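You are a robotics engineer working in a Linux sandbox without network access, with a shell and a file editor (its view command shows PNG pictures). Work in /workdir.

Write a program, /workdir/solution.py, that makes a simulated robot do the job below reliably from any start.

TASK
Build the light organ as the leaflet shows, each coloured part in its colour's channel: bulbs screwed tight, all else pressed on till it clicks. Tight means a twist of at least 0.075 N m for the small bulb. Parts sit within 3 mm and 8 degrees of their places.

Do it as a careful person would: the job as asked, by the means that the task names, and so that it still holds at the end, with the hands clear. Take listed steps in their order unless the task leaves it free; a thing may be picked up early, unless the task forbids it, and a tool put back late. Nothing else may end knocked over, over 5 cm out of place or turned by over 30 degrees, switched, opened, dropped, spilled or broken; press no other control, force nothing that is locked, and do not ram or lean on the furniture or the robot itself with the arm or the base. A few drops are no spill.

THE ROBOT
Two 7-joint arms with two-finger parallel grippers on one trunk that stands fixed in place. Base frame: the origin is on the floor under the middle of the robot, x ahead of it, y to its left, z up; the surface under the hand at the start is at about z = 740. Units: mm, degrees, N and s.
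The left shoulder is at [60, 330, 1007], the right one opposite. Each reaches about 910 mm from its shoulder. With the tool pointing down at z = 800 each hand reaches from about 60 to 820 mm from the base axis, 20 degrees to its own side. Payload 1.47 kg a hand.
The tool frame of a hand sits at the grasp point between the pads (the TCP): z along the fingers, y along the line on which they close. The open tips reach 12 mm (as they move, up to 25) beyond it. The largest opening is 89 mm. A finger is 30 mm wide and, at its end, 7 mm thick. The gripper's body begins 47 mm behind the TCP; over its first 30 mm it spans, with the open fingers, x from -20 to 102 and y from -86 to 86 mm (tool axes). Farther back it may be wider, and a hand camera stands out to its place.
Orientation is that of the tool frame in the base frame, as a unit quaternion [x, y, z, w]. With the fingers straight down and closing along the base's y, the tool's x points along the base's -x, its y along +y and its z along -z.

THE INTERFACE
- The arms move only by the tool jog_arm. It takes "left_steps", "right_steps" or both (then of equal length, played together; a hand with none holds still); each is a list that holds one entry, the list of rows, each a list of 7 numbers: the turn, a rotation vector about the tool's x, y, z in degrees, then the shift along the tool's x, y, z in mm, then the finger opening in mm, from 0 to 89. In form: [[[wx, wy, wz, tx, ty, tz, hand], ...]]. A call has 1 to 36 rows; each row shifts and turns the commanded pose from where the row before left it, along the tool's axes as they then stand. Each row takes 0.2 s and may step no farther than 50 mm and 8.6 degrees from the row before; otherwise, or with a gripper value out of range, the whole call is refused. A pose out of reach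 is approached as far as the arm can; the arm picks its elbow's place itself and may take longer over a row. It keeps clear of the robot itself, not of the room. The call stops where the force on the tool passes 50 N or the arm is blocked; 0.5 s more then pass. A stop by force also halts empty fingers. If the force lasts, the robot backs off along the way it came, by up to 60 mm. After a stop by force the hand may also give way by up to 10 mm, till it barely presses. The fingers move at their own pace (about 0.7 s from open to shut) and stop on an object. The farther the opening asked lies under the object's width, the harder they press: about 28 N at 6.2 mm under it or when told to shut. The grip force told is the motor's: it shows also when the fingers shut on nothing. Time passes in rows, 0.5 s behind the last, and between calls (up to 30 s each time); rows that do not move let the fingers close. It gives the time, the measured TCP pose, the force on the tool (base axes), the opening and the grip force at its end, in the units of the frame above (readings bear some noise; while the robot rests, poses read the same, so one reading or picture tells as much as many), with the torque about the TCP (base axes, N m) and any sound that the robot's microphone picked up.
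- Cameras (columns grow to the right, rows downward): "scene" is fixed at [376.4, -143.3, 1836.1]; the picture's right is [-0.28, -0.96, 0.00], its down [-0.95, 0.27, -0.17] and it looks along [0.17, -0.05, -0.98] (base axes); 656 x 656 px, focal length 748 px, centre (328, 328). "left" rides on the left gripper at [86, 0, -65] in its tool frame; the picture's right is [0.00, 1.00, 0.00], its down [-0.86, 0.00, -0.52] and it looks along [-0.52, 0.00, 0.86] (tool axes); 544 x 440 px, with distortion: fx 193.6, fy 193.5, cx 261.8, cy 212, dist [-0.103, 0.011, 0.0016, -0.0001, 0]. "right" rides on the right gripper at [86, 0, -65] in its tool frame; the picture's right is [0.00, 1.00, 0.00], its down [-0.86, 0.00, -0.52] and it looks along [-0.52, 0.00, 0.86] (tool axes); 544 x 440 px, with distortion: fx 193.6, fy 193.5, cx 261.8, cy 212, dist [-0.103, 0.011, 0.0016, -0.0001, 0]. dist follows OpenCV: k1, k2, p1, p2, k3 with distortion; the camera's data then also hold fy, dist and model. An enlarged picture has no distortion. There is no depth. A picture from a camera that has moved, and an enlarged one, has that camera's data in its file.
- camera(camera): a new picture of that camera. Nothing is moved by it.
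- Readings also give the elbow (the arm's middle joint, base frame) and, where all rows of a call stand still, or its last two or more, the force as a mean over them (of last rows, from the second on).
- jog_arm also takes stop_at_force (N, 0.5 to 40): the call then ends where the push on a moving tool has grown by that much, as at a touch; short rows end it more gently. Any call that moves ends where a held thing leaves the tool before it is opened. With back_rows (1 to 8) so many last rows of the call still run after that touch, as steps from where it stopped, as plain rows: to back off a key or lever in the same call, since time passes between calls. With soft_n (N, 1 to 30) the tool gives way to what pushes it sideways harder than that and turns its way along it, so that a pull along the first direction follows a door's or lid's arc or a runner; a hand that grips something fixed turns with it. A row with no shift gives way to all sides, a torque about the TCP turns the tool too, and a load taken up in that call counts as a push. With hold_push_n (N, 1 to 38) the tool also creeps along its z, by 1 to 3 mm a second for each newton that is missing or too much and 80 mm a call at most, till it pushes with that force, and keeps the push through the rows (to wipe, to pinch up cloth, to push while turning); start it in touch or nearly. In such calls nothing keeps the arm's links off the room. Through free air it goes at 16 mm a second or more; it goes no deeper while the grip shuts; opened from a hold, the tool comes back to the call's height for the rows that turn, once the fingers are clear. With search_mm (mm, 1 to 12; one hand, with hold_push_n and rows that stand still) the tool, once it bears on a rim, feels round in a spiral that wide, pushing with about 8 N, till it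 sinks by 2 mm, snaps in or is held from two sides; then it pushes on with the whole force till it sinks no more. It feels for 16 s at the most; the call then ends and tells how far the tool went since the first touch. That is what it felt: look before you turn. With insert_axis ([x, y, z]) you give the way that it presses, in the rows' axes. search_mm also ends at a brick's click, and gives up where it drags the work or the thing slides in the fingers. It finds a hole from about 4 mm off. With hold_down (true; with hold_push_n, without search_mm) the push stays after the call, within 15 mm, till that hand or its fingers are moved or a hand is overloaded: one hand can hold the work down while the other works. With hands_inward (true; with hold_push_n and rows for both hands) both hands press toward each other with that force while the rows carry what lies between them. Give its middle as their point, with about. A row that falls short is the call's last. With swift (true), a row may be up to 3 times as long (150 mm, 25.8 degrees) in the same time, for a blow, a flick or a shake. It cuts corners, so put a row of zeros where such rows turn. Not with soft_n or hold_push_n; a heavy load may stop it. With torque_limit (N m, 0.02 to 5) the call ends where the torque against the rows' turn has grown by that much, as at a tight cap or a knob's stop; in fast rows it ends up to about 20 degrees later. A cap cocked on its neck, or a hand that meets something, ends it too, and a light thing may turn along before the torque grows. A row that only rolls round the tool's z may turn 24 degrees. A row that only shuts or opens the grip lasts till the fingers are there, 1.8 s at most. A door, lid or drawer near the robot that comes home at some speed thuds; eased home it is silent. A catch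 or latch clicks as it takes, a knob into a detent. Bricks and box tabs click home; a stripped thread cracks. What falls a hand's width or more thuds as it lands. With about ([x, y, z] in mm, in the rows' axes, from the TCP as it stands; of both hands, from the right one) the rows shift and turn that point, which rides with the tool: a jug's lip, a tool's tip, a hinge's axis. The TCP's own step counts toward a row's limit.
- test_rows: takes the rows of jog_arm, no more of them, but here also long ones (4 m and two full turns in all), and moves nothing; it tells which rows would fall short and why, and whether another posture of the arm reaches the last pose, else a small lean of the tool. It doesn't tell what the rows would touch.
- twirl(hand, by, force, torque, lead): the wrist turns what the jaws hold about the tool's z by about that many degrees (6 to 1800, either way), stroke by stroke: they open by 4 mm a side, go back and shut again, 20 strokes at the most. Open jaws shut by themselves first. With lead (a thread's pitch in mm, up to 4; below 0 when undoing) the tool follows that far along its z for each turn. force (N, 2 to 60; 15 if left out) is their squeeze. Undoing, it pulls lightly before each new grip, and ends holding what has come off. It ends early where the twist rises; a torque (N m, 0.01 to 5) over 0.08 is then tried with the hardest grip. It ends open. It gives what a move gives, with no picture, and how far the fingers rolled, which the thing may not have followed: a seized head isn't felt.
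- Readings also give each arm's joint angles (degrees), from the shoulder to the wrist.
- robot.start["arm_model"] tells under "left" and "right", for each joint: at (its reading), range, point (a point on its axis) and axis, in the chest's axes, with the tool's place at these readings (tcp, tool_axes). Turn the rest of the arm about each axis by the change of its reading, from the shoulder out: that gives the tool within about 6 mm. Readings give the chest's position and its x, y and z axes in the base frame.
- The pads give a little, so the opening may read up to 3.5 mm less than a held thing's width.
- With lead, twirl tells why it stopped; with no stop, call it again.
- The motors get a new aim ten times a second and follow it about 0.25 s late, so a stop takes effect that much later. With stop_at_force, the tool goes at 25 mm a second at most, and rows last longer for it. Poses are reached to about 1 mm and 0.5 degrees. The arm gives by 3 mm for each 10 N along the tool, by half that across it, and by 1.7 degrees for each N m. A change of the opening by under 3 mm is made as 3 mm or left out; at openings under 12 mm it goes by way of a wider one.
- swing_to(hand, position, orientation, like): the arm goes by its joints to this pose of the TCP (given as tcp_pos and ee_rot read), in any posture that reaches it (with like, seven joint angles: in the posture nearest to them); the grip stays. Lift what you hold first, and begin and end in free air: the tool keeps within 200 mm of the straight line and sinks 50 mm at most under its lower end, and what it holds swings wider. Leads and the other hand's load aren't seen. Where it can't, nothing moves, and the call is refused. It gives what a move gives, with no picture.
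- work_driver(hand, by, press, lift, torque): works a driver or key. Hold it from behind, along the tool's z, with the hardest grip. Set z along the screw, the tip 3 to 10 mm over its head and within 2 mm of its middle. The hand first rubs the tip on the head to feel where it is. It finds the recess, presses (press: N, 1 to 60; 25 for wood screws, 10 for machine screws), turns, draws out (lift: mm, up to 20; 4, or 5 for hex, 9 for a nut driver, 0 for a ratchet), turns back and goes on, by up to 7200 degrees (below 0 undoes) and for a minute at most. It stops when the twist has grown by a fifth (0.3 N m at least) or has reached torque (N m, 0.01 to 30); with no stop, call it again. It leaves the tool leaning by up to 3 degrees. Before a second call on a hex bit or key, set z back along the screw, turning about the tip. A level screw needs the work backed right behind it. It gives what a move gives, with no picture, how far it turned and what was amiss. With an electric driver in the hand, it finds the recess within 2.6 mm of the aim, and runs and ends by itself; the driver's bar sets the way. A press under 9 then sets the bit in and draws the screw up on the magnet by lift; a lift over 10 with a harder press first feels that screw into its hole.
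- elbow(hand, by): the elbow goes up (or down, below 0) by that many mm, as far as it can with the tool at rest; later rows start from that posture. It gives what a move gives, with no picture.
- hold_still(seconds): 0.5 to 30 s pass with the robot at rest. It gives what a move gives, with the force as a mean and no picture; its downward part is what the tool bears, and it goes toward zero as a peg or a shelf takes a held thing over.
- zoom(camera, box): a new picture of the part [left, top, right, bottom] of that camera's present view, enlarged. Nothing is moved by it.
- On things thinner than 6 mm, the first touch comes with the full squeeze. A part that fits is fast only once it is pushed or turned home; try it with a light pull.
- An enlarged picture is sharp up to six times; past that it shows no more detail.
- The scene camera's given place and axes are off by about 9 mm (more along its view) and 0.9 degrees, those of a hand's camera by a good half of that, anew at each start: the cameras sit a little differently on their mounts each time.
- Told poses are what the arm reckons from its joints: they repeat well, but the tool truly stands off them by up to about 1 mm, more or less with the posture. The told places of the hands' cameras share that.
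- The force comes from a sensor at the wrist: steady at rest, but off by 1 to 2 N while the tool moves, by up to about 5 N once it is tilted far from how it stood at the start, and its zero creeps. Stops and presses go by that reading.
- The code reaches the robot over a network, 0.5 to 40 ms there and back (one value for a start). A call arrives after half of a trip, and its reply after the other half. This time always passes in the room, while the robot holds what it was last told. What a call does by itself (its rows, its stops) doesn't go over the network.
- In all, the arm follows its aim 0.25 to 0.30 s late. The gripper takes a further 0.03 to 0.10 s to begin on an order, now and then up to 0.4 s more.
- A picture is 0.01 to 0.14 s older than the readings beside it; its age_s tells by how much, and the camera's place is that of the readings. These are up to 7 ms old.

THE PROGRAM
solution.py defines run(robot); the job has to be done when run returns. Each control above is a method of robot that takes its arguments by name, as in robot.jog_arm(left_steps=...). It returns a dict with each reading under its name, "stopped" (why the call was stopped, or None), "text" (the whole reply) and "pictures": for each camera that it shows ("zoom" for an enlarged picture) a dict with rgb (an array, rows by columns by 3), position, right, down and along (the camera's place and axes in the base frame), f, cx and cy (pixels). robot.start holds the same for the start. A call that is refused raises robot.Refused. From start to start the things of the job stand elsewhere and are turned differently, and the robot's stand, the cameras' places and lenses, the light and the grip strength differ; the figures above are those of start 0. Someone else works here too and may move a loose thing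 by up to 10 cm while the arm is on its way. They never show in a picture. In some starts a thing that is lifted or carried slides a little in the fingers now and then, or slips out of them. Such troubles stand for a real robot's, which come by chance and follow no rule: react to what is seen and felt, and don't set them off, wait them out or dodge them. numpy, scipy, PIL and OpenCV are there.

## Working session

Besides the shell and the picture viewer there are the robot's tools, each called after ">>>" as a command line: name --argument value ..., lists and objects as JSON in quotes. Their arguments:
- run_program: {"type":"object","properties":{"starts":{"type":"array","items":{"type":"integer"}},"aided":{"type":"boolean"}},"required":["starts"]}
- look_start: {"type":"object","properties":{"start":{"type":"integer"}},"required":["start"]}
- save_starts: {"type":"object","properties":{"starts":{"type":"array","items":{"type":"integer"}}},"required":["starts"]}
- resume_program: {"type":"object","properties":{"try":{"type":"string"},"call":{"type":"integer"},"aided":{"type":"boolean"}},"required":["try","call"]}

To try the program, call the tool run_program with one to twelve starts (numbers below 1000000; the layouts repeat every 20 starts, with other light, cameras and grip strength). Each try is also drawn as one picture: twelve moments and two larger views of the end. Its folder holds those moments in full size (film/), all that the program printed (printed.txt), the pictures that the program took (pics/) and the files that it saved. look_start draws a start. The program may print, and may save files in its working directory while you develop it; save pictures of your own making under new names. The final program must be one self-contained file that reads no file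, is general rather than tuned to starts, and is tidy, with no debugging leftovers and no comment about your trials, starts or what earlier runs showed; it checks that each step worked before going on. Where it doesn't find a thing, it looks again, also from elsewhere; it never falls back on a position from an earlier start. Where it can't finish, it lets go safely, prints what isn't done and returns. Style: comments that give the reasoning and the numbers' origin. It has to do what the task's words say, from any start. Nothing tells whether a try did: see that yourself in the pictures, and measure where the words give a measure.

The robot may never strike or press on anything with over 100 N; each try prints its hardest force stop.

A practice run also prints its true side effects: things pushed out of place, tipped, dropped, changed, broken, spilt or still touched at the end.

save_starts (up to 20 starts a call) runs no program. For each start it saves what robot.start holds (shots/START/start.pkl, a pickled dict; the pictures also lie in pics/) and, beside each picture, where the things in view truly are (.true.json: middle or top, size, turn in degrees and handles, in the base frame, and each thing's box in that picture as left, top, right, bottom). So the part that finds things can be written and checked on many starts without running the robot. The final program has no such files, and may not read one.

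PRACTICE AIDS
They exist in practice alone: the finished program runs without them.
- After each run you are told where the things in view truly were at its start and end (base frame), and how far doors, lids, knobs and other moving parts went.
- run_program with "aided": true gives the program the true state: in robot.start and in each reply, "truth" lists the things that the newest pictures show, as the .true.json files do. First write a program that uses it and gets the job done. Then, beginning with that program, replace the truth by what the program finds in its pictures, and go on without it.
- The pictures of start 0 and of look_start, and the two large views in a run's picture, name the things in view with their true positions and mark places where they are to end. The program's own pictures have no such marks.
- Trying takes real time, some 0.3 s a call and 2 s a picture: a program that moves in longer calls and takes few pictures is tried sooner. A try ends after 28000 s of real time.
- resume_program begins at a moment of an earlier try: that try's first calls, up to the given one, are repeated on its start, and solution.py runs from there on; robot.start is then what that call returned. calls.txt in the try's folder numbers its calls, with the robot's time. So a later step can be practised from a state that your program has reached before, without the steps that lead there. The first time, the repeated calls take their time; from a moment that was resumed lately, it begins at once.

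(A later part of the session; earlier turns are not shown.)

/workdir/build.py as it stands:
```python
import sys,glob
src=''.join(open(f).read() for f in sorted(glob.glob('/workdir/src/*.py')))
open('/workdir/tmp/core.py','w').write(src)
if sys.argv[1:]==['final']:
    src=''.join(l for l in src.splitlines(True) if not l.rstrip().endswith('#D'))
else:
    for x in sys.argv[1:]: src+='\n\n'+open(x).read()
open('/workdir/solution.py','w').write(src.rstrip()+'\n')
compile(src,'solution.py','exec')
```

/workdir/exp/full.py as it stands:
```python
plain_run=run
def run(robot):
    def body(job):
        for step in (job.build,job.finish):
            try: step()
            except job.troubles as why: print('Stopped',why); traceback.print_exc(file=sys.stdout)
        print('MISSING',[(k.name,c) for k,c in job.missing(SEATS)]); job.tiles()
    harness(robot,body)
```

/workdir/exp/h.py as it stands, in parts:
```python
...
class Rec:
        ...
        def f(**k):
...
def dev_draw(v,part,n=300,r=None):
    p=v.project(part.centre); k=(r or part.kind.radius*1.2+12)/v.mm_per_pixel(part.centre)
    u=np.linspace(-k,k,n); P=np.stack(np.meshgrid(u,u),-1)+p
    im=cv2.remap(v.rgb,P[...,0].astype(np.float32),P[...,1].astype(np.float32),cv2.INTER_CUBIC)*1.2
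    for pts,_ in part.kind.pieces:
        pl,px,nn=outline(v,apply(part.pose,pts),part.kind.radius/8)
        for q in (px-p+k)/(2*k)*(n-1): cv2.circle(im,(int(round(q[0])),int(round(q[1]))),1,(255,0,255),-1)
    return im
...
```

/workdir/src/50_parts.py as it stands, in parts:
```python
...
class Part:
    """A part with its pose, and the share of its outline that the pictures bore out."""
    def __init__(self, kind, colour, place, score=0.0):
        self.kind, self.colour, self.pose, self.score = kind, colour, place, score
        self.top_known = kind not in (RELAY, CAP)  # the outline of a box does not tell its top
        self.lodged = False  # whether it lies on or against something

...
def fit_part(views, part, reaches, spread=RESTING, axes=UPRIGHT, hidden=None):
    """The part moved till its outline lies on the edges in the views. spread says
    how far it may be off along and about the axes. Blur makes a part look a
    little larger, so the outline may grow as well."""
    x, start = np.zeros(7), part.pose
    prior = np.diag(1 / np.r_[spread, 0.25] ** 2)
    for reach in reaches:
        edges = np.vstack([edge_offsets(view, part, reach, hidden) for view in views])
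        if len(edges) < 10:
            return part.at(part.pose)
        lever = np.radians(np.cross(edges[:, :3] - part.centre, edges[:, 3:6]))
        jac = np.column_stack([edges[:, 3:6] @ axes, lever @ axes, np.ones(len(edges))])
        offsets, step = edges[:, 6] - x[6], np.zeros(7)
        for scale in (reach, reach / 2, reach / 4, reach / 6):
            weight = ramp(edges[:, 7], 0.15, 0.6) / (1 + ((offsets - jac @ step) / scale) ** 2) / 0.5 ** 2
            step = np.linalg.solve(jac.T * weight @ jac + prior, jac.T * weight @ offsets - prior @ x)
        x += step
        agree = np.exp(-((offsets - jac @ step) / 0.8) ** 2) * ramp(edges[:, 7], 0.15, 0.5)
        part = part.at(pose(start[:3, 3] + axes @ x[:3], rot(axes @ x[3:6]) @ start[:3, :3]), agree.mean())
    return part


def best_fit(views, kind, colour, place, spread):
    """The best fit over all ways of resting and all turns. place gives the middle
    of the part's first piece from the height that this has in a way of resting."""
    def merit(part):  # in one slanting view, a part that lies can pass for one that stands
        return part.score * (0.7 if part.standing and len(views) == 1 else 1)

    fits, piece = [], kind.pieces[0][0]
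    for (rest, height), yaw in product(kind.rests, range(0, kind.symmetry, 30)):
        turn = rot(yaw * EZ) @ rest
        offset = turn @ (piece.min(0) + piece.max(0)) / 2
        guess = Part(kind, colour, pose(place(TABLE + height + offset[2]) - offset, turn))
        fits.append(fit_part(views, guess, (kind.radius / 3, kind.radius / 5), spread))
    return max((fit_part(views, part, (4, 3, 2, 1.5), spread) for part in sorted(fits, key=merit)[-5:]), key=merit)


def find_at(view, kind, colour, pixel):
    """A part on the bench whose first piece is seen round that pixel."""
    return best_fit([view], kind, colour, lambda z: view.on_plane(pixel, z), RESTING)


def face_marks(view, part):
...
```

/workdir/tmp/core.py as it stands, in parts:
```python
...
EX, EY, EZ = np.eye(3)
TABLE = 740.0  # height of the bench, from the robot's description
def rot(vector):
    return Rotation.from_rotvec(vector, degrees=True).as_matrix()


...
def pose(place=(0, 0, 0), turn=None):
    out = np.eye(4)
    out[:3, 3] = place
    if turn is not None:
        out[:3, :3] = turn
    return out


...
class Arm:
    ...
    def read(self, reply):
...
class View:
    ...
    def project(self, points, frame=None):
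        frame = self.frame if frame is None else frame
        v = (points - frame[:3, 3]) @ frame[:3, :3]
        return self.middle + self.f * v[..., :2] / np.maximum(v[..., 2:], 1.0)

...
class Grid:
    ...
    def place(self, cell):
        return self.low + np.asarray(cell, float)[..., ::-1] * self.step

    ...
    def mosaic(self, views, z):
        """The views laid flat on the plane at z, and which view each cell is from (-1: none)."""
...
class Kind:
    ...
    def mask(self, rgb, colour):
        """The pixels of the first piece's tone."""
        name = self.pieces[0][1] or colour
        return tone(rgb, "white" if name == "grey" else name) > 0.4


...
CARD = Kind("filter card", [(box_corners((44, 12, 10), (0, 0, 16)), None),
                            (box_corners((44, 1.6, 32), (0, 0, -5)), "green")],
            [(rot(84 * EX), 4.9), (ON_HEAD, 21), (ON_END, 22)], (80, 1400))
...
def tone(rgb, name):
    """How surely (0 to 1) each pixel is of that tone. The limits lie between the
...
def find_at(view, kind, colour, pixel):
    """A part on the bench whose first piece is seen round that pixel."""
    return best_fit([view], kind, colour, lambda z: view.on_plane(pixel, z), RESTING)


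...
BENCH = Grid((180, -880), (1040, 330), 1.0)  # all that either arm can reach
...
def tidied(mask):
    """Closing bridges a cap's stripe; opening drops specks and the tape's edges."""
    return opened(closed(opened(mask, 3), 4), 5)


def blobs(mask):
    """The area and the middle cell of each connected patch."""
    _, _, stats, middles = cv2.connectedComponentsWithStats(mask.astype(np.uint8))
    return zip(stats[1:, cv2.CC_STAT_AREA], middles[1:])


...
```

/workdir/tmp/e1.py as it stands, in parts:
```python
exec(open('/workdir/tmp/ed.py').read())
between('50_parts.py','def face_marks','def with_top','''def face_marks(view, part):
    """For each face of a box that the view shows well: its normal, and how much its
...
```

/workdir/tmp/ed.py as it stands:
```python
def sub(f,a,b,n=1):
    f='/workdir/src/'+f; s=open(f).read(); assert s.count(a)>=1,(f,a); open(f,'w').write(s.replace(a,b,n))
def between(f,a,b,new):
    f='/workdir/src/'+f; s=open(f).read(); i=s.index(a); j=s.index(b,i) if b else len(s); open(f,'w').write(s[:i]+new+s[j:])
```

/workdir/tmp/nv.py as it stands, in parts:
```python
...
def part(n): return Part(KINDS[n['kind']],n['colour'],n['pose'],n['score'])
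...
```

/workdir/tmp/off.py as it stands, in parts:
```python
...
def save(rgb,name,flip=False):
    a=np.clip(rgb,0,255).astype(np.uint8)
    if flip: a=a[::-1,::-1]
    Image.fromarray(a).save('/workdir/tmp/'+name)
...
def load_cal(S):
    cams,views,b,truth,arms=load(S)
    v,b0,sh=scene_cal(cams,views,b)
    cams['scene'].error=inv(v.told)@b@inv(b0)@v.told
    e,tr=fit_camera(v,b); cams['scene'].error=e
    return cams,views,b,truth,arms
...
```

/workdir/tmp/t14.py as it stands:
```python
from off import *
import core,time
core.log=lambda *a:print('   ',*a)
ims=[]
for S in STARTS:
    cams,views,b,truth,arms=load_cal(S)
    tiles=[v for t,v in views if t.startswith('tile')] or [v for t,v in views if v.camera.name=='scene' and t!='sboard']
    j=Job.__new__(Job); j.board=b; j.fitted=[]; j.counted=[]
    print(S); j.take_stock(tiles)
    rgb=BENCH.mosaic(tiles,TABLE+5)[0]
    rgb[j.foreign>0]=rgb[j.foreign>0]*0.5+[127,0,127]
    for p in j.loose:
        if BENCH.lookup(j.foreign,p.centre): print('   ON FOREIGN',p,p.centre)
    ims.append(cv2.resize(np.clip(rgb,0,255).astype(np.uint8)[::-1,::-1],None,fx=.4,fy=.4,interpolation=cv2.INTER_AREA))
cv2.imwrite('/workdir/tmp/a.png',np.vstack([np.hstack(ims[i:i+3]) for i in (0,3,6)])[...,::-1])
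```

View /workdir/tmp/a.png

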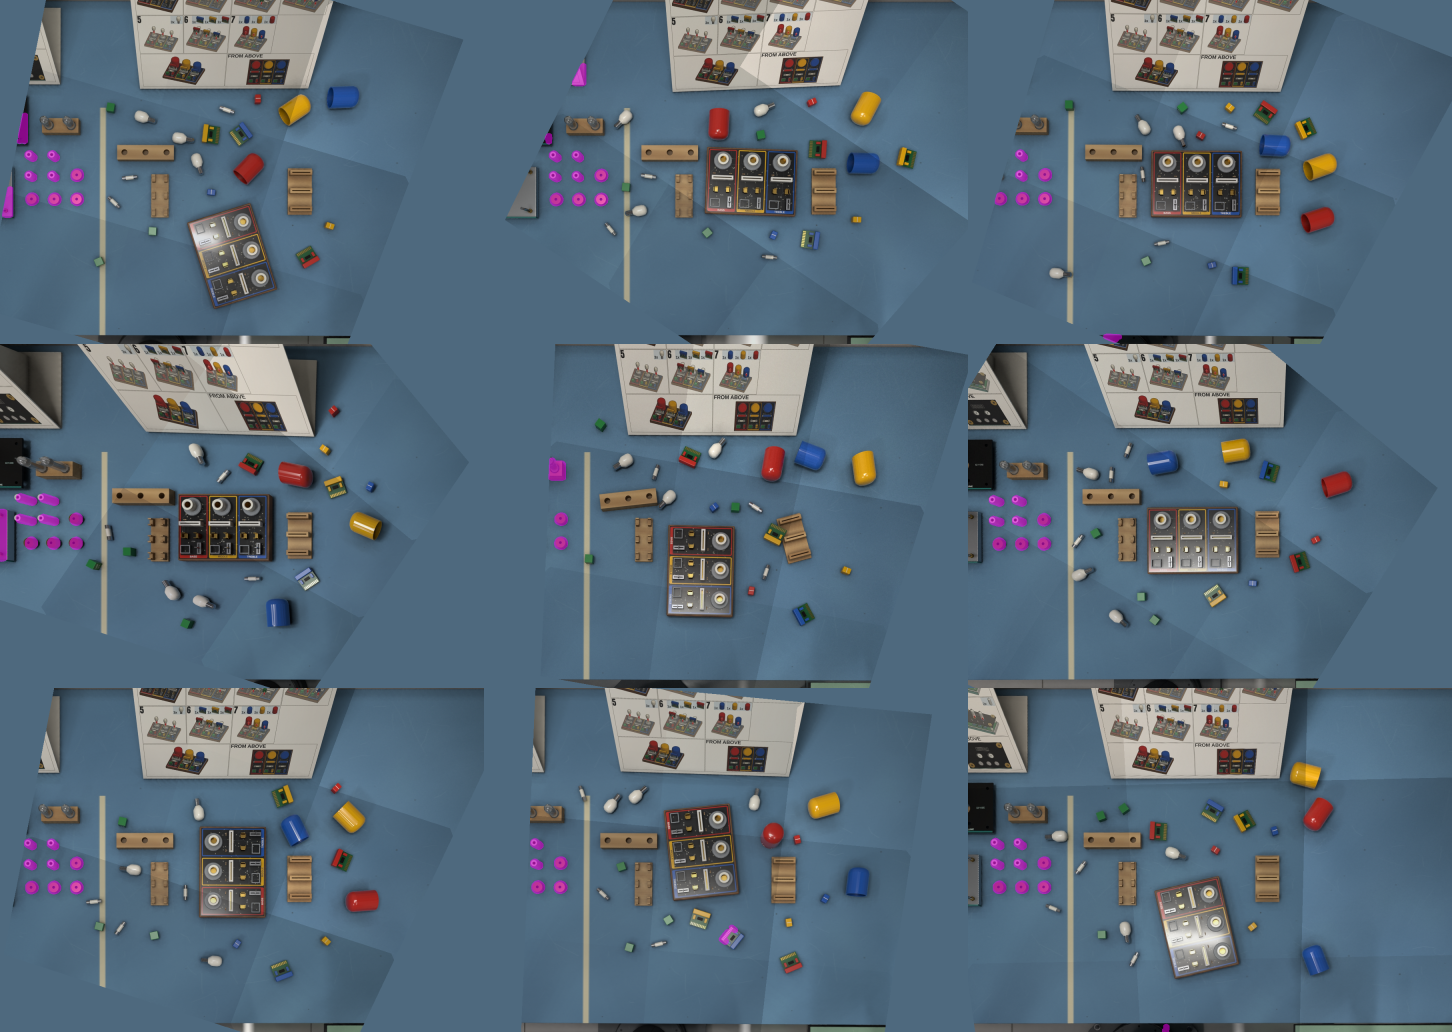

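```bash
cd /workdir/tmp && cat > t15.py <<'EOF'
from off import *
import core
cams,views,b,truth,arms=load_cal(7)
tiles=[v for t,v in views if t.startswith('tile')] or [v for t,v in views if v.camera.name=='scene' and t!='sboard']
print([t for t in truth if 'blue filter' in t['name']])
c=np.array([410,-298,745.])
v=max(tiles,key=lambda v:np.minimum(v.project(c),v.size-v.project(c)).min())
rgb,source=BENCH.mosaic(tiles,TABLE+10)
ims=[]
exec(open('/workdir/exp/h.py').read().split('def dev_draw')[1].split('def note')[0].join(['def dev_draw','']))
for area,cell in blobs(tidied(CARD.mask(rgb,'blue'))):
    p=np.r_[BENCH.place(cell),750]
    if np.linalg.norm(p-c)<40:
        print(area,p)
        for rests in (CARD.rests[:1],CARD.rests[1:2],CARD.rests[2:]):
            old=CARD.rests; CARD.rests=rests; f=find_at(v,CARD,'blue',v.project(p)); CARD.rests=old
            print(f.score,f.centre); ims.append(dev_draw(v,f))
im=ims[0]/1.2; ims.append(np.dstack([tone(im,'blue'),tone(im,'green'),0*im[...,0]])*255)
save(np.hstack(ims),'a.png')
EOF
python3 t15.py
```

```text
[{'name': 'blue filter card', 'centre': [417.0, -293.0, 745.0], 'size': [44.0, 12.0, 42.0], 'yaw': -38.0, 'tilt': 84, 'foot_top_z': [737.0, 753.0], 'box': [337, 122, 371, 158]}]
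554 [ 405.87545126 -302.51805054  750.        ]
0.6732023164228257 [ 414.98189643 -291.72490317  744.89959787]
0.9182141151997995 [ 405.63589791 -303.69650451  761.00008128]
0.368458402550044 [ 422.28016077 -295.37635703  761.99997669]
40 [ 403.45 -281.35  750.  ]
0.3263036557811891 [ 406.48346806 -284.79122956  744.89993641]
0.24601996379182908 [ 401.09958006 -280.09845395  760.99994882]
0.3010846368563274 [ 408.23623834 -265.90698081  761.99998557]
44 [ 426.63636364 -300.          750.        ]
0.22877455535703234 [ 409.09683184 -299.88861539  744.90019001]
0.24221915244472544 [ 429.60559537 -302.87660505  760.999974  ]
0.2834365194400144 [ 439.70132052 -291.00877088  761.99997547]
```

View /workdir/tmp/a.png

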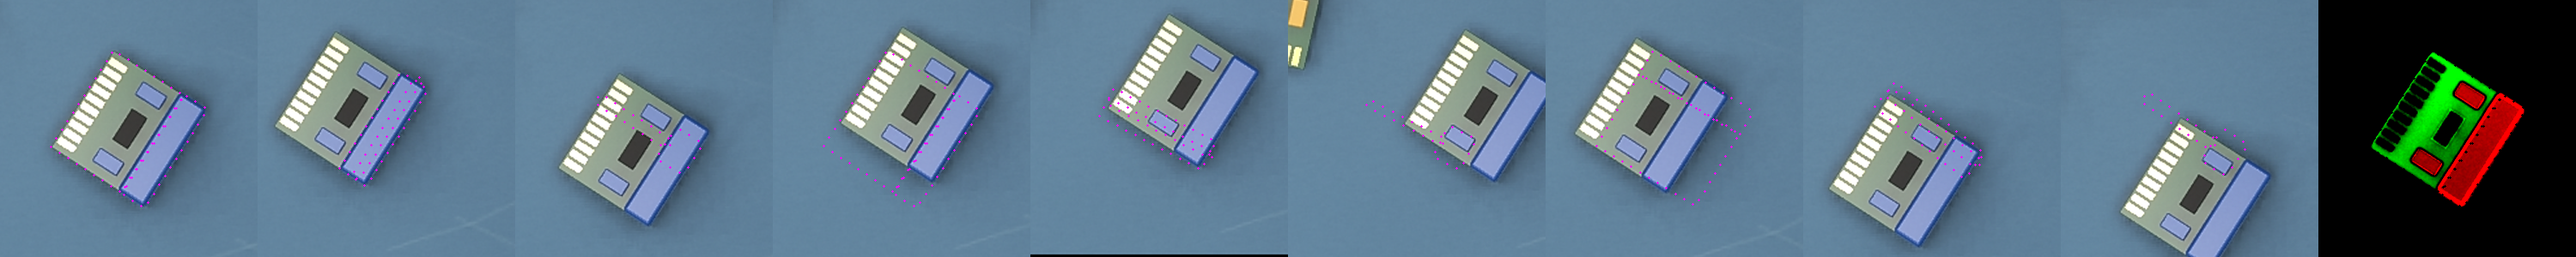

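```bash
cd /workdir && cat > tmp/e2.py <<'EOF'
exec(open('/workdir/tmp/ed.py').read())
sub('50_parts.py','''        self.top_known = kind not in''','''        self.support = 0.0  # the points of its outline that were borne out, less half of the others
        self.top_known = kind not in''')
sub('50_parts.py','''agree.mean())
    return part
''','''agree.mean())
        part.support = (1.5 * agree - 0.5).sum()
    return part
''')
between('50_parts.py','    def merit(part):','def find_at','''    fits, piece = [], kind.pieces[0][0]
    for rest, height in kind.rests:
        rough = []
        for yaw in range(0, kind.symmetry, 30):
            turn = rot(yaw * EZ) @ rest
            offset = turn @ (piece.min(0) + piece.max(0)) / 2
            guess = Part(kind, colour, pose(place(TABLE + height + offset[2]) - offset, turn))
            rough.append(fit_part(views, guess, (kind.radius / 3, kind.radius / 5), spread))
        fits += [fit_part(views, part, (4, 3, 2, 1.5), spread) for part in sorted(rough, key=lambda part: part.score)[-3:]]
    # In one slanting view, a part that lies can pass for one that stands.
    return max(fits, key=lambda part: part.support - 0.3 * abs(part.support) * (part.standing and len(views) == 1))


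''')
EOF
python3 tmp/e2.py && python3 build.py exp/h.py exp/full.py && cd tmp && time python3 t14.py && grep -n "other.score\|resting.score" ../src/*.py
```

```text
0
      counted 12 [('yellow fader cap', [541.0, 193.0], np.float64(0.46)), ('relay', [187.0, -535.0], np.float64(0.4))]
1
      counted 12 [('bulb', [837.0, 103.0], np.float64(0.42)), ('relay', [188.0, -634.0], np.float64(0.46)), ('fuse', [878.0, 83.0], np.float64(0.39)), ('fuse', [1045.0, -596.0], np.float64(0.37)), ('yellow fader cap', [600.0, 36.0], np.float64(0.39)), ('yellow fader cap', [540.0, 92.0], np.float64(0.37))]
2
      counted 12 [('yellow filter card', [534.0, 265.0], np.float64(0.37)), ('fuse', [1037.0, -363.0], np.float64(0.43)), ('yellow fader cap', [542.0, 137.0], np.float64(0.4))]
3
      counted 12 []
4
      counted 12 []
5
      counted 12 [('relay', [937.0, 317.0], np.float64(0.44)), ('fuse', [502.0, 327.0], np.float64(0.37)), ('fuse', [593.0, 194.0], np.float64(0.36))]
6
      counted 12 []
7
      counted 12 []
9
      counted 11 [('fuse', [591.0, 48.0], np.float64(0.69)), ('fuse', [361.0, -86.0], np.float64(0.59)), ('fuse', [489.0, 117.0], np.float64(0.46)), ('fuse', [1045.0, -144.0], np.float64(0.36))]
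12
      counted 12 [('fuse', [649.0, 153.0], np.float64(0.35))]
13
      counted 12 [('fuse', [1032.0, -428.0], np.float64(0.44)), ('bulb', [1029.0, -282.0], np.float64(0.36)), ('fuse', [1031.0, -394.0], np.float64(0.36)), ('fuse', [1035.0, -533.0], np.float64(0.36)), ('yellow fader cap', [542.0, 86.0], np.float64(0.37))]
18
      counted 12 []
../src/80_workplace.py:209:        if other.score > fit.score + 0.1:
../src/80_workplace.py:229:        if other.score > resting.score + 0.08:
../src/80_workplace.py:233:        log('  aside', part.score, resting.score, resting.pose[2, :3], lodged and lodged.score, lodged and lodged.centre - resting.centre)  #D
../src/80_workplace.py:235:        return lodged if lodged and lodged.score > resting.score + 0.08 else resting
real	2m32.832s
user	2m2.569s
sys	0m2.776s
```

>>> run_program --starts '[20,21,22,23,24,25,26,27,28,29,30,31]'

```text
start 20: the program ran to its end; ended at 1955 s after 1098 calls; force stops 0; side effects: none; picture: runs/018_start20/film.png
truly, at the start (base frame, mm): light organ base middle [400.0, -249.0, 761.0], turned -162.0 degrees; red filter card middle [398.0, -439.0, 745.0], turned -60.0 degrees; cartridge fuse middle [765.0, -236.0, 745.0], turned 71.0 degrees; lamp relay middle [461.0, -52.0, 748.0], turned 87.0 degrees; red fader cap middle [791.0, -313.0, 747.0], turned -89.0 degrees; small bulb middle [690.0, -128.0, 753.0], turned -99.0 degrees; red lamp dome middle [617.0, -291.0, 765.0], turned -44.0 degrees; yellow filter card middle [704.0, -197.0, 745.0], turned 173.0 degrees; cartridge fuse middle [533.0, 45.0, 745.0], turned -134.0 degrees; lamp relay middle [768.0, 53.0, 748.0], turned 80.0 degrees; yellow fader cap middle [476.0, -493.0, 747.0], turned 161.0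 degrees; small bulb middle [741.0, -34.0, 753.0], turned -108.0 degrees; yellow lamp dome middle [761.0, -404.0, 765.0], turned -56.0 degrees; blue filter card middle [704.0, -272.0, 745.0], turned 36.0 degrees; cartridge fuse middle [595.0, 6.0, 745.0], turned -84.0 degrees; lamp relay middle [385.0, 81.0, 748.0], turned -157.0 degrees
truly, at the end (base frame, mm): light organ base middle [399.0, -251.0, 761.0], turned -163.0 degrees; red filter card middle [470.0, -235.0, 786.0], turned 17.0 degrees; cartridge fuse middle [392.0, -228.0, 774.0], turned 17.0 degrees; lamp relay middle [398.0, -192.0, 772.0], turned 17.0 degrees; red fader cap middle [434.0, -184.0, 780.0], turned -163.0 degrees; small bulb middle [413.0, -297.0, 792.0], turned -158.0 degrees; red lamp dome middle [482.0, -276.0, 796.0], turned 9.0 degrees; yellow filter card middle [400.0, -255.0, 786.0], turned 17.0 degrees; cartridge fuse middle [323.0, -249.0, 773.0], turned -163.0 degrees; lamp relay middle [329.0, -213.0, 772.0], turned 17.0 degrees; yellow fader cap middle [365.0, -204.0, 780.0], turned -163.0 degrees; small bulb middle [482.0, -276.0, 792.0], turned -167.0 degrees; yellow lamp dome middle [413.0, -297.0, 796.0], turned 13.0 degrees; blue filter card middle [332.0, -276.0, 787.0], turned 17.0 degrees; cartridge fuse middle [461.0, -207.0, 773.0], turned -163.0 degrees; lamp relay middle [467.0, -172.0, 772.0], turned 17.0 degrees

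start 21: the program ran to its end; ended at 2044 s after 1145 calls; force stops 0; side effects: none; picture: runs/018_start21/film.png
truly, at the start (base frame, mm): light organ base middle [583.0, -336.0, 761.0], turned -92.0 degrees; red filter card middle [667.0, -504.0, 745.0], turned -4.0 degrees; cartridge fuse middle [466.0, 14.0, 745.0], turned 40.0 degrees; lamp relay middle [570.0, -26.0, 748.0], turned -95.0 degrees; red fader cap middle [783.0, -489.0, 747.0], turned -158.0 degrees; small bulb middle [766.0, -370.0, 753.0], turned -67.0 degrees; red lamp dome middle [720.0, -255.0, 765.0], turned 177.0 degrees; yellow filter card middle [645.0, -728.0, 745.0], turned 167.0 degrees; cartridge fuse middle [599.0, -81.0, 745.0], turned 82.0 degrees; lamp relay middle [457.0, -228.0, 748.0], turned -140.0 degrees; yellow fader cap middle [491.0, -600.0, 747.0], turned 177.0 degrees; small bulb middle [510.0, -50.0, 753.0], turned 102.0 degrees; yellow lamp dome middle [758.0, -613.0, 765.0], turned 152.0 degrees; blue filter card middle [441.0, -486.0, 745.0], turned -8.0 degrees; cartridge fuse middle [397.0, -383.0, 745.0], turned 85.0 degrees; lamp relay middle [701.0, -361.0, 748.0], turned -78.0 degrees
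truly, at the end (base frame, mm): light organ base middle [582.0, -337.0, 761.0], turned -92.0 degrees; red filter card middle [590.0, -265.0, 786.0], turned 88.0 degrees; cartridge fuse middle [555.0, -407.0, 773.0], turned -92.0 degrees; lamp relay middle [530.0, -246.0, 772.0], turned 88.0 degrees; red fader cap middle [531.0, -281.0, 780.0], turned -92.0 degrees; small bulb middle [630.0, -339.0, 792.0], turned -100.0 degrees; red lamp dome middle [633.0, -267.0, 796.0], turned 76.0 degrees; yellow filter card middle [587.0, -337.0, 786.0], turned 88.0 degrees; cartridge fuse middle [558.0, -336.0, 773.0], turned 88.0 degrees; lamp relay middle [527.0, -318.0, 772.0], turned 87.0 degrees; yellow fader cap middle [528.0, -353.0, 780.0], turned 88.0 degrees; small bulb middle [633.0, -267.0, 791.0], turned -96.0 degrees; yellow lamp dome middle [630.0, -339.0, 796.0], turned 80.0 degrees; blue filter card middle [584.0, -409.0, 787.0], turned -92.0 degrees; cartridge fuse middle [561.0, -264.0, 773.0], turned 88.0 degrees; lamp relay middle [524.0, -390.0, 772.0], turned -92.0 degrees

start 22: the program ran to its end; ended at 2087 s after 1181 calls; force stops 0; side effects: none; picture: runs/018_start22/film.png
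truly, at the start (base frame, mm): light organ base middle [578.0, -240.0, 761.0], turned -90.0 degrees; red filter card middle [759.0, -412.0, 745.0], turned 55.0 degrees; cartridge fuse middle [432.0, -156.0, 745.0], turned 101.0 degrees; lamp relay middle [773.0, 77.0, 748.0], turned 90.0 degrees; red fader cap middle [700.0, -251.0, 747.0], turned 149.0 degrees; small bulb middle [354.0, 95.0, 753.0], turned -96.0 degrees; red lamp dome middle [492.0, -540.0, 765.0], turned -72.0 degrees; yellow filter card middle [721.0, -515.0, 745.0], turned -155.0 degrees; cartridge fuse middle [725.0, -323.0, 745.0], turned -107.0 degrees; lamp relay middle [769.0, -205.0, 748.0], turned -141.0 degrees; yellow fader cap middle [770.0, -323.0, 747.0], turned -40.0 degrees; small bulb middle [696.0, -201.0, 753.0], turned -158.0 degrees; yellow lamp dome middle [621.0, -544.0, 765.0], turned -70.0 degrees; blue filter card middle [352.0, -353.0, 745.0], turned 179.0 degrees; cartridge fuse middle [603.0, -107.0, 745.0], turned 8.0 degrees; lamp relay middle [387.0, -117.0, 748.0], turned 24.0 degrees
truly, at the end (base frame, mm): light organ base middle [577.0, -241.0, 761.0], turned -91.0 degrees; red filter card middle [582.0, -169.0, 786.0], turned 89.0 degrees; cartridge fuse middle [553.0, -240.0, 773.0], turned 89.0 degrees; lamp relay middle [520.0, -296.0, 772.0], turned 89.0 degrees; red fader cap middle [523.0, -187.0, 780.0], turned -91.0 degrees; small bulb middle [626.0, -169.0, 792.0], turned -79.0 degrees; red lamp dome middle [626.0, -169.0, 796.0], turned 94.0 degrees; yellow filter card middle [582.0, -241.0, 786.0], turned 89.0 degrees; cartridge fuse middle [554.0, -168.0, 773.0], turned -91.0 degrees; lamp relay middle [521.0, -224.0, 772.0], turned 89.0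 degrees; yellow fader cap middle [522.0, -259.0, 781.0], turned -91.0 degrees; small bulb middle [625.0, -241.0, 791.0], turned -95.0 degrees; yellow lamp dome middle [625.0, -241.0, 796.0], turned 94.0 degrees; blue filter card middle [581.0, -313.0, 786.0], turned 89.0 degrees; cartridge fuse middle [552.0, -312.0, 773.0], turned -91.0 degrees; lamp relay middle [522.0, -152.0, 772.0], turned 89.0 degrees

start 23: the program ran to its end; ended at 1961 s after 1115 calls; force stops 0; side effects: none; picture: runs/018_start23/film.png
truly, at the start (base frame, mm): light organ base middle [578.0, -240.0, 761.0], turned -90.0 degrees; red filter card middle [740.0, -299.0, 745.0], turned -118.0 degrees; cartridge fuse middle [709.0, -229.0, 745.0], turned 139.0 degrees; lamp relay middle [487.0, 91.0, 748.0], turned -28.0 degrees; red fader cap middle [870.0, -506.0, 747.0], turned 43.0 degrees; small bulb middle [392.0, -190.0, 753.0], turned -114.0 degrees; red lamp dome middle [703.0, -423.0, 765.0], turned -101.0 degrees; yellow filter card middle [682.0, -510.0, 745.0], turned 109.0 degrees; cartridge fuse middle [567.0, 57.0, 745.0], turned 10.0 degrees; lamp relay middle [341.0, -143.0, 748.0], turned 67.0 degrees; yellow fader cap middle [774.0, -484.0, 747.0], turned -34.0 degrees; small bulb middle [424.0, -104.0, 753.0], turned 33.0 degrees; yellow lamp dome middle [582.0, -588.0, 765.0], turned 67.0 degrees; blue filter card middle [453.0, -440.0, 745.0], turned 124.0 degrees; cartridge fuse middle [453.0, -303.0, 745.0], turned -89.0 degrees; lamp relay middle [519.0, 2.0, 748.0], turned 90.0 degrees
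truly, at the end (base frame, mm): light organ base middle [578.0, -239.0, 761.0], turned -90.0 degrees; red filter card middle [584.0, -167.0, 786.0], turned 89.0 degrees; cartridge fuse middle [554.0, -239.0, 773.0], turned 90.0 degrees; lamp relay middle [522.0, -295.0, 772.0], turned 90.0 degrees; red fader cap middle [525.0, -186.0, 780.0], turned 90.0 degrees; small bulb middle [626.0, -311.0, 791.0], turned -72.0 degrees; red lamp dome middle [627.0, -167.0, 796.0], turned 83.0 degrees; yellow filter card middle [583.0, -239.0, 786.0], turned 89.0 degrees; cartridge fuse middle [555.0, -167.0, 773.0], turned -90.0 degrees; lamp relay middle [523.0, -151.0, 772.0], turned 90.0 degrees; yellow fader cap middle [524.0, -258.0, 780.0], turned -91.0 degrees; small bulb middle [627.0, -167.0, 792.0], turned -83.0 degrees; yellow lamp dome middle [626.0, -239.0, 796.0], turned 94.0 degrees; blue filter card middle [583.0, -311.0, 786.0], turned 90.0 degrees; cartridge fuse middle [554.0, -311.0, 773.0], turned -90.0 degrees; lamp relay middle [522.0, -223.0, 772.0], turned 89.0 degrees

start 24: the program ran to its end; ended at 1832 s after 1044 calls; force stops 0; side effects: none; picture: runs/018_start24/film.png
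truly, at the start (base frame, mm): light organ base middle [470.0, -212.0, 761.0], turned 179.0 degrees; red filter card middle [758.0, -185.0, 745.0], turned -114.0 degrees; cartridge fuse middle [470.0, -376.0, 745.0], turned 162.0 degrees; lamp relay middle [835.0, 38.0, 748.0], turned 144.0 degrees; red fader cap middle [423.0, -339.0, 747.0], turned -99.0 degrees; small bulb middle [778.0, -254.0, 753.0], turned -39.0 degrees; red lamp dome middle [727.0, -388.0, 765.0], turned 170.0 degrees; yellow filter card middle [564.0, -398.0, 748.0], turned -118.0 degrees; cartridge fuse middle [718.0, -99.0, 745.0], turned 162.0 degrees; lamp relay middle [500.0, 65.0, 748.0], turned -94.0 degrees; yellow fader cap middle [474.0, -575.0, 747.0], turned -21.0 degrees; small bulb middle [646.0, -127.0, 753.0], turned -135.0 degrees; yellow lamp dome middle [717.0, -613.0, 765.0], turned -172.0 degrees; blue filter card middle [366.0, -471.0, 745.0], turned -152.0 degrees; cartridge fuse middle [632.0, -349.0, 745.0], turned -123.0 degrees; lamp relay middle [630.0, -298.0, 748.0], turned -3.0 degrees
truly, at the end (base frame, mm): light organ base middle [468.0, -212.0, 761.0], turned 179.0 degrees; red filter card middle [540.0, -217.0, 786.0], turned -1.0 degrees; cartridge fuse middle [468.0, -188.0, 773.0], turned 179.0 degrees; lamp relay middle [557.0, -157.0, 772.0], turned -1.0 degrees; red fader cap middle [522.0, -159.0, 780.0], turned -2.0 degrees; red lamp dome middle [539.0, -261.0, 796.0], turned 171.0 degrees; yellow filter card middle [468.0, -217.0, 786.0], turned -1.0 degrees; cartridge fuse middle [397.0, -186.0, 773.0], turned 179.0 degrees; lamp relay middle [413.0, -155.0, 772.0], turned -1.0 degrees; yellow fader cap middle [450.0, -157.0, 780.0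], turned -1.0 degrees; small bulb middle [395.0, -258.0, 792.0], turned 20.0 degrees; yellow lamp dome middle [467.0, -260.0, 796.0], turned 169.0 degrees; blue filter card middle [396.0, -215.0, 786.0], turned -1.0 degrees; cartridge fuse middle [540.0, -189.0, 773.0], turned -1.0 degrees; lamp relay middle [485.0, -156.0, 772.0], turned -1.0 degrees; blue fader cap middle [378.0, -156.0, 780.0], turned -2.0 degrees

start 25: the program ran to its end; ended at 2113 s after 1268 calls; force stops 0; side effects: none; picture: runs/018_start25/film.png
truly, at the start (base frame, mm): light organ base middle [546.0, -236.0, 761.0], turned -90.0 degrees; red filter card middle [492.0, -500.0, 745.0], turned -162.0 degrees; cartridge fuse middle [773.0, -73.0, 745.0], turned 158.0 degrees; lamp relay middle [565.0, 6.0, 748.0], turned -151.0 degrees; red fader cap middle [547.0, -540.0, 747.0], turned -154.0 degrees; small bulb middle [352.0, -52.0, 753.0], turned -133.0 degrees; red lamp dome middle [681.0, -592.0, 765.0], turned -73.0 degrees; yellow filter card middle [410.0, -288.0, 745.0], turned -56.0 degrees; cartridge fuse middle [547.0, 53.0, 745.0], turned -38.0 degrees; lamp relay middle [349.0, -140.0, 748.0], turned 142.0 degrees; yellow fader cap middle [686.0, -312.0, 747.0], turned 172.0 degrees; small bulb middle [466.0, 37.0, 753.0], turned -65.0 degrees; yellow lamp dome middle [764.0, -345.0, 765.0], turned -81.0 degrees; blue filter card middle [718.0, -426.0, 745.0], turned 164.0 degrees; cartridge fuse middle [712.0, -31.0, 745.0], turned 177.0 degrees; lamp relay middle [407.0, -107.0, 748.0], turned -89.0 degrees
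truly, at the end (base frame, mm): light organ base middle [542.0, -239.0, 761.0], turned -92.0 degrees; red filter card middle [549.0, -167.0, 786.0], turned 88.0 degrees; cartridge fuse middle [521.0, -166.0, 773.0], turned 88.0 degrees; lamp relay middle [484.0, -292.0, 772.0], turned 87.0 degrees; red fader cap middle [490.0, -184.0, 780.0], turned -92.0 degrees; small bulb middle [590.0, -241.0, 791.0], turned -85.0 degrees; red lamp dome middle [681.0, -592.0, 765.0], turned -73.0 degrees; yellow filter card middle [410.0, -288.0, 745.0], turned -56.0 degrees; cartridge fuse middle [518.0, -238.0, 773.0], turned -92.0 degrees; lamp relay middle [487.0, -221.0, 772.0], turned 88.0 degrees; yellow fader cap middle [487.0, -256.0, 780.0], turned -93.0 degrees; small bulb middle [587.0, -313.0, 792.0], turned -71.0 degrees; yellow lamp dome middle [764.0, -345.0, 765.0], turned -81.0 degrees; blue filter card middle [543.0, -311.0, 787.0], turned 88.0 degrees; cartridge fuse middle [515.0, -310.0, 773.0], turned 88.0 degrees; lamp relay middle [489.0, -149.0, 772.0], turned 88.0 degrees

start 26: the program ran to its end; ended at 1164 s after 818 calls; force stops 0; side effects: none; picture: runs/018_start26/film.png
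truly, at the start (base frame, mm): light organ base middle [576.0, -251.0, 761.0], turned 0.0 degrees; red filter card middle [608.0, -527.0, 745.0], turned 157.0 degrees; cartridge fuse middle [527.0, -135.0, 745.0], turned 0.0 degrees; lamp relay middle [443.0, 79.0, 748.0], turned 166.0 degrees; red fader cap middle [787.0, -511.0, 747.0], turned 44.0 degrees; small bulb middle [358.0, -198.0, 753.0], turned 85.0 degrees; red lamp dome middle [504.0, -564.0, 765.0], turned 94.0 degrees; yellow filter card middle [767.0, -377.0, 745.0], turned 19.0 degrees; cartridge fuse middle [505.0, 93.0, 745.0], turned 96.0 degrees; lamp relay middle [420.0, -57.0, 748.0], turned -168.0 degrees; yellow fader cap middle [406.0, -484.0, 747.0], turned 136.0 degrees; small bulb middle [584.0, 3.0, 753.0], turned 84.0 degrees; yellow lamp dome middle [707.0, -539.0, 765.0], turned -135.0 degrees; blue filter card middle [332.0, -375.0, 745.0], turned -69.0 degrees; cartridge fuse middle [439.0, 28.0, 745.0], turned -36.0 degrees; lamp relay middle [703.0, 21.0, 748.0], turned -103.0 degrees
truly, at the end (base frame, mm): light organ base middle [576.0, -251.0, 761.0], turned 0.0 degrees; red filter card middle [608.0, -527.0, 745.0], turned 157.0 degrees; cartridge fuse middle [648.0, -276.0, 773.0], turned 0.0 degrees; lamp relay middle [560.0, -307.0, 772.0], turned 0.0 degrees; red fader cap middle [523.0, -305.0, 780.0], turned 0.0 degrees; small bulb middle [358.0, -198.0, 753.0], turned 85.0 degrees; red lamp dome middle [504.0, -564.0, 765.0], turned 94.0 degrees; yellow filter card middle [767.0, -377.0, 745.0], turned 19.0 degrees; cartridge fuse middle [576.0, -275.0, 773.0], turned 180.0 degrees; lamp relay middle [488.0, -307.0, 772.0], turned 0.0 degrees; yellow fader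 cap middle [595.0, -306.0, 780.0], turned -180.0 degrees; small bulb middle [584.0, 3.0, 753.0], turned 84.0 degrees; yellow lamp dome middle [707.0, -539.0, 765.0], turned -135.0 degrees; blue filter card middle [332.0, -375.0, 745.0], turned -69.0 degrees; cartridge fuse middle [504.0, -275.0, 773.0], turned 0.0 degrees; lamp relay middle [632.0, -308.0, 772.0], turned 0.0 degrees

start 27: the program ran to its end; ended at 2256 s after 1317 calls; force stops 2, the hardest at 50 N; side effects: none; picture: runs/018_start27/film.png
truly, at the start (base frame, mm): light organ base middle [628.0, -214.0, 761.0], turned -174.0 degrees; red filter card middle [356.0, -439.0, 745.0], turned -67.0 degrees; cartridge fuse middle [400.0, -109.0, 745.0], turned 104.0 degrees; lamp relay middle [391.0, -37.0, 748.0], turned 73.0 degrees; red fader cap middle [662.0, -452.0, 747.0], turned -77.0 degrees; small bulb middle [772.0, -58.0, 753.0], turned -48.0 degrees; red lamp dome middle [666.0, -387.0, 773.0], turned -87.0 degrees; yellow filter card middle [463.0, -212.0, 745.0], turned 72.0 degrees; cartridge fuse middle [524.0, 31.0, 745.0], turned 46.0 degrees; lamp relay middle [591.0, -16.0, 748.0], turned 19.0 degrees; yellow fader cap middle [455.0, -432.0, 747.0], turned -81.0 degrees; small bulb middle [750.0, 6.0, 753.0], turned -38.0 degrees; yellow lamp dome middle [740.0, -511.0, 765.0], turned 107.0 degrees; blue filter card middle [417.0, -293.0, 745.0], turned -38.0 degrees; cartridge fuse middle [775.0, 84.0, 745.0], turned -162.0 degrees; lamp relay middle [460.0, -133.0, 748.0], turned -149.0 degrees
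truly, at the end (base frame, mm): light organ base middle [623.0, -220.0, 761.0], turned -176.0 degrees; red filter card middle [695.0, -220.0, 787.0], turned 4.0 degrees; cartridge fuse middle [693.0, -191.0, 773.0], turned -176.0 degrees; lamp relay middle [707.0, -158.0, 772.0], turned 4.0 degrees; red fader cap middle [672.0, -162.0, 780.0], turned 4.0 degrees; small bulb middle [626.0, -268.0, 792.0], turned 5.0 degrees; red lamp dome middle [698.0, -263.0, 796.0], turned 20.0 degrees; yellow filter card middle [623.0, -225.0, 786.0], turned 4.0 degrees; cartridge fuse middle [621.0, -196.0, 773.0], turned -176.0 degrees; lamp relay middle [635.0, -163.0, 772.0], turned 4.0 degrees; yellow fader cap middle [601.0, -167.0, 780.0], turned 3.0 degrees; small bulb middle [698.0, -263.0, 792.0], turned 27.0 degrees; yellow lamp dome middle [626.0, -268.0, 796.0], turned 179.0 degrees; blue filter card middle [551.0, -229.0, 786.0], turned 3.0 degrees; cartridge fuse middle [549.0, -201.0, 773.0], turned -176.0 degrees; lamp relay middle [564.0, -168.0, 772.0], turned 4.0 degrees

start 28: the program ran to its end; ended at 1912 s after 1092 calls; force stops 0; side effects: none; picture: runs/018_start28/film.png
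truly, at the start (base frame, mm): light organ base middle [578.0, -240.0, 761.0], turned -90.0 degrees; red filter card middle [440.0, -205.0, 745.0], turned -39.0 degrees; cartridge fuse middle [416.0, -71.0, 745.0], turned 118.0 degrees; lamp relay middle [585.0, -1.0, 748.0], turned 77.0 degrees; red fader cap middle [446.0, -378.0, 747.0], turned -95.0 degrees; small bulb middle [745.0, -110.0, 753.0], turned -3.0 degrees; red lamp dome middle [684.0, -582.0, 765.0], turned 74.0 degrees; yellow filter card middle [461.0, -309.0, 745.0], turned 53.0 degrees; cartridge fuse middle [513.0, 36.0, 745.0], turned 73.0 degrees; lamp relay middle [731.0, -315.0, 748.0], turned -116.0 degrees; yellow fader cap middle [343.0, -346.0, 747.0], turned -115.0 degrees; small bulb middle [775.0, 51.0, 753.0], turned -20.0 degrees; yellow lamp dome middle [723.0, -465.0, 765.0], turned 145.0 degrees; blue filter card middle [770.0, -245.0, 745.0], turned 51.0 degrees; cartridge fuse middle [362.0, -178.0, 745.0], turned 166.0 degrees; lamp relay middle [736.0, -171.0, 748.0], turned 18.0 degrees
truly, at the end (base frame, mm): light organ base middle [578.0, -240.0, 761.0], turned -90.0 degrees; red filter card middle [583.0, -168.0, 786.0], turned 90.0 degrees; cartridge fuse middle [554.0, -168.0, 773.0], turned 90.0 degrees; lamp relay middle [522.0, -224.0, 772.0], turned 90.0 degrees; red fader cap middle [524.0, -187.0, 780.0], turned -91.0 degrees; small bulb middle [626.0, -240.0, 791.0], turned -93.0 degrees; red lamp dome middle [626.0, -168.0, 796.0], turned 92.0 degrees; yellow filter card middle [583.0, -240.0, 787.0], turned 90.0 degrees; cartridge fuse middle [554.0, -312.0, 773.0], turned 90.0 degrees; lamp relay middle [522.0, -296.0, 772.0], turned 89.0 degrees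; yellow fader cap middle [524.0, -259.0, 780.0], turned -90.0 degrees; small bulb middle [626.0, -312.0, 791.0], turned -103.0 degrees; yellow lamp dome middle [626.0, -240.0, 796.0], turned 94.0 degrees; blue filter card middle [583.0, -312.0, 786.0], turned 90.0 degrees; cartridge fuse middle [554.0, -240.0, 773.0], turned 90.0 degrees; lamp relay middle [522.0, -152.0, 772.0], turned 90.0 degrees

start 29: the program ran to its end; ended at 1900 s after 1045 calls; force stops 0; side effects: none; picture: runs/018_start29/film.png
truly, at the start (base frame, mm): light organ base middle [439.0, -244.0, 761.0], turned -167.0 degrees; red filter card middle [680.0, -148.0, 745.0], turned 177.0 degrees; cartridge fuse middle [488.0, 115.0, 745.0], turned 67.0 degrees; lamp relay middle [422.0, -8.0, 748.0], turned -178.0 degrees; red fader cap middle [632.0, -290.0, 747.0], turned -33.0 degrees; small bulb middle [665.0, 106.0, 753.0], turned 95.0 degrees; red lamp dome middle [712.0, -539.0, 765.0], turned 146.0 degrees; yellow filter card middle [706.0, -363.0, 745.0], turned -150.0 degrees; cartridge fuse middle [361.0, -87.0, 745.0], turned -28.0 degrees; lamp relay middle [716.0, -6.0, 748.0], turned 110.0 degrees; yellow fader cap middle [441.0, -382.0, 747.0], turned 39.0 degrees; small bulb middle [426.0, -68.0, 753.0], turned -171.0 degrees; yellow lamp dome middle [812.0, -508.0, 765.0], turned 75.0 degrees; blue filter card middle [730.0, -283.0, 745.0], turned 59.0 degrees; cartridge fuse middle [590.0, 46.0, 745.0], turned -38.0 degrees; lamp relay middle [735.0, -63.0, 748.0], turned -145.0 degrees
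truly, at the end (base frame, mm): light organ base middle [436.0, -246.0, 761.0], turned -169.0 degrees; red filter card middle [507.0, -237.0, 786.0], turned 12.0 degrees; cartridge fuse middle [360.0, -237.0, 773.0], turned -169.0 degrees; lamp relay middle [440.0, -188.0, 772.0], turned 11.0 degrees; red fader cap middle [477.0, -183.0, 780.0], turned 11.0 degrees; small bulb middle [374.0, -307.0, 792.0], turned -161.0 degrees; red lamp dome middle [515.0, -279.0, 796.0], turned 25.0 degrees; yellow filter card middle [436.0, -251.0, 786.0], turned 11.0 degrees; cartridge fuse middle [431.0, -223.0, 773.0], turned 11.0 degrees; lamp relay middle [370.0, -202.0, 772.0], turned 12.0 degrees; yellow fader cap middle [406.0, -197.0, 780.0], turned 11.0 degrees; small bulb middle [445.0, -293.0, 792.0], turned -161.0 degrees; yellow lamp dome middle [445.0, -293.0, 796.0], turned 0.0 degrees; blue filter card middle [366.0, -265.0, 787.0], turned 11.0 degrees; cartridge fuse middle [501.0, -209.0, 773.0], turned 11.0 degrees; lamp relay middle [511.0, -174.0, 772.0], turned 11.0 degrees

start 30: the program ran to its end; ended at 1933 s after 1079 calls; force stops 0; side effects: none; picture: runs/018_start30/film.png
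truly, at the start (base frame, mm): light organ base middle [578.0, -240.0, 761.0], turned -90.0 degrees; red filter card middle [597.0, -542.0, 745.0], turned -91.0 degrees; cartridge fuse middle [336.0, -97.0, 745.0], turned -49.0 degrees; lamp relay middle [377.0, 45.0, 748.0], turned -137.0 degrees; red fader cap middle [630.0, -542.0, 747.0], turned 167.0 degrees; small bulb middle [771.0, 30.0, 753.0], turned 85.0 degrees; red lamp dome middle [726.0, -607.0, 765.0], turned -28.0 degrees; yellow filter card middle [436.0, -591.0, 745.0], turned 142.0 degrees; cartridge fuse middle [452.0, -146.0, 745.0], turned 107.0 degrees; lamp relay middle [450.0, -241.0, 748.0], turned 57.0 degrees; yellow fader cap middle [387.0, -361.0, 747.0], turned -140.0 degrees; small bulb middle [723.0, -53.0, 753.0], turned 109.0 degrees; yellow lamp dome middle [679.0, -428.0, 765.0], turned 100.0 degrees; blue filter card middle [371.0, -180.0, 745.0], turned 153.0 degrees; cartridge fuse middle [770.0, -366.0, 745.0], turned -148.0 degrees; lamp relay middle [586.0, -11.0, 748.0], turned -81.0 degrees
truly, at the end (base frame, mm): light organ base middle [578.0, -240.0, 761.0], turned -90.0 degrees; red filter card middle [583.0, -168.0, 786.0], turned 90.0 degrees; cartridge fuse middle [554.0, -312.0, 773.0], turned -90.0 degrees; lamp relay middle [522.0, -296.0, 772.0], turned 90.0 degrees; red fader cap middle [524.0, -187.0, 780.0], turned -91.0 degrees; small bulb middle [626.0, -312.0, 792.0], turned -92.0 degrees; red lamp dome middle [626.0, -168.0, 796.0], turned 94.0 degrees; yellow filter card middle [583.0, -240.0, 786.0], turned 90.0 degrees; cartridge fuse middle [554.0, -240.0, 773.0], turned 90.0 degrees; lamp relay middle [522.0, -152.0, 772.0], turned 90.0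 degrees; yellow fader cap middle [524.0, -259.0, 780.0], turned -90.0 degrees; small bulb middle [626.0, -240.0, 791.0], turned -73.0 degrees; yellow lamp dome middle [626.0, -240.0, 796.0], turned 80.0 degrees; blue filter card middle [583.0, -312.0, 786.0], turned 90.0 degrees; cartridge fuse middle [554.0, -168.0, 773.0], turned 90.0 degrees; lamp relay middle [522.0, -224.0, 772.0], turned 90.0 degrees

start 31: the program ran to its end; ended at 1455 s after 987 calls; force stops 0; side effects: va nut3 was pushed out of place; va nut1 was pushed out of place; picture: runs/018_start31/film.png
truly, at the start (base frame, mm): light organ base middle [602.0, -233.0, 761.0], turned -90.0 degrees; red filter card middle [332.0, -374.0, 745.0], turned -150.0 degrees; cartridge fuse middle [738.0, -28.0, 745.0], turned -6.0 degrees; lamp relay middle [360.0, 84.0, 748.0], turned -97.0 degrees; red fader cap middle [733.0, -311.0, 747.0], turned -43.0 degrees; small bulb middle [715.0, 39.0, 753.0], turned 81.0 degrees; red lamp dome middle [430.0, -289.0, 765.0], turned -153.0 degrees; yellow filter card middle [661.0, -424.0, 745.0], turned -91.0 degrees; cartridge fuse middle [445.0, 28.0, 745.0], turned -67.0 degrees; lamp relay middle [532.0, 3.0, 748.0], turned 10.0 degrees; yellow fader cap middle [471.0, -385.0, 747.0], turned -79.0 degrees; small bulb middle [765.0, -122.0, 753.0], turned -74.0 degrees; yellow lamp dome middle [738.0, -450.0, 765.0], turned 125.0 degrees; blue filter card middle [526.0, -591.0, 745.0], turned -69.0 degrees; cartridge fuse middle [440.0, -78.0, 745.0], turned -132.0 degrees; lamp relay middle [777.0, -216.0, 748.0], turned -29.0 degrees
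truly, at the end (base frame, mm): light organ base middle [602.0, -233.0, 761.0], turned -89.0 degrees; red filter card middle [332.0, -374.0, 745.0], turned -150.0 degrees; cartridge fuse middle [579.0, -305.0, 773.0], turned -89.0 degrees; lamp relay middle [546.0, -145.0, 772.0], turned 91.0 degrees; red fader cap middle [548.0, -180.0, 780.0], turned 91.0 degrees; small bulb middle [715.0, 39.0, 753.0], turned 81.0 degrees; red lamp dome middle [430.0, -289.0, 765.0], turned -153.0 degrees; yellow filter card middle [661.0, -424.0, 745.0], turned -91.0 degrees; cartridge fuse middle [578.0, -161.0, 773.0], turned -89.0 degrees; lamp relay middle [547.0, -289.0, 772.0], turned 91.0 degrees; yellow fader cap middle [471.0, -385.0, 747.0], turned -79.0 degrees; small bulb middle [765.0, -122.0, 753.0], turned -74.0 degrees; yellow lamp dome middle [738.0, -450.0, 765.0], turned 125.0 degrees; blue filter card middle [526.0, -591.0, 745.0], turned -69.0 degrees; cartridge fuse middle [578.0, -233.0, 773.0], turned -89.0 degrees; lamp relay middle [546.0, -217.0, 772.0], turned 90.0 degrees
```

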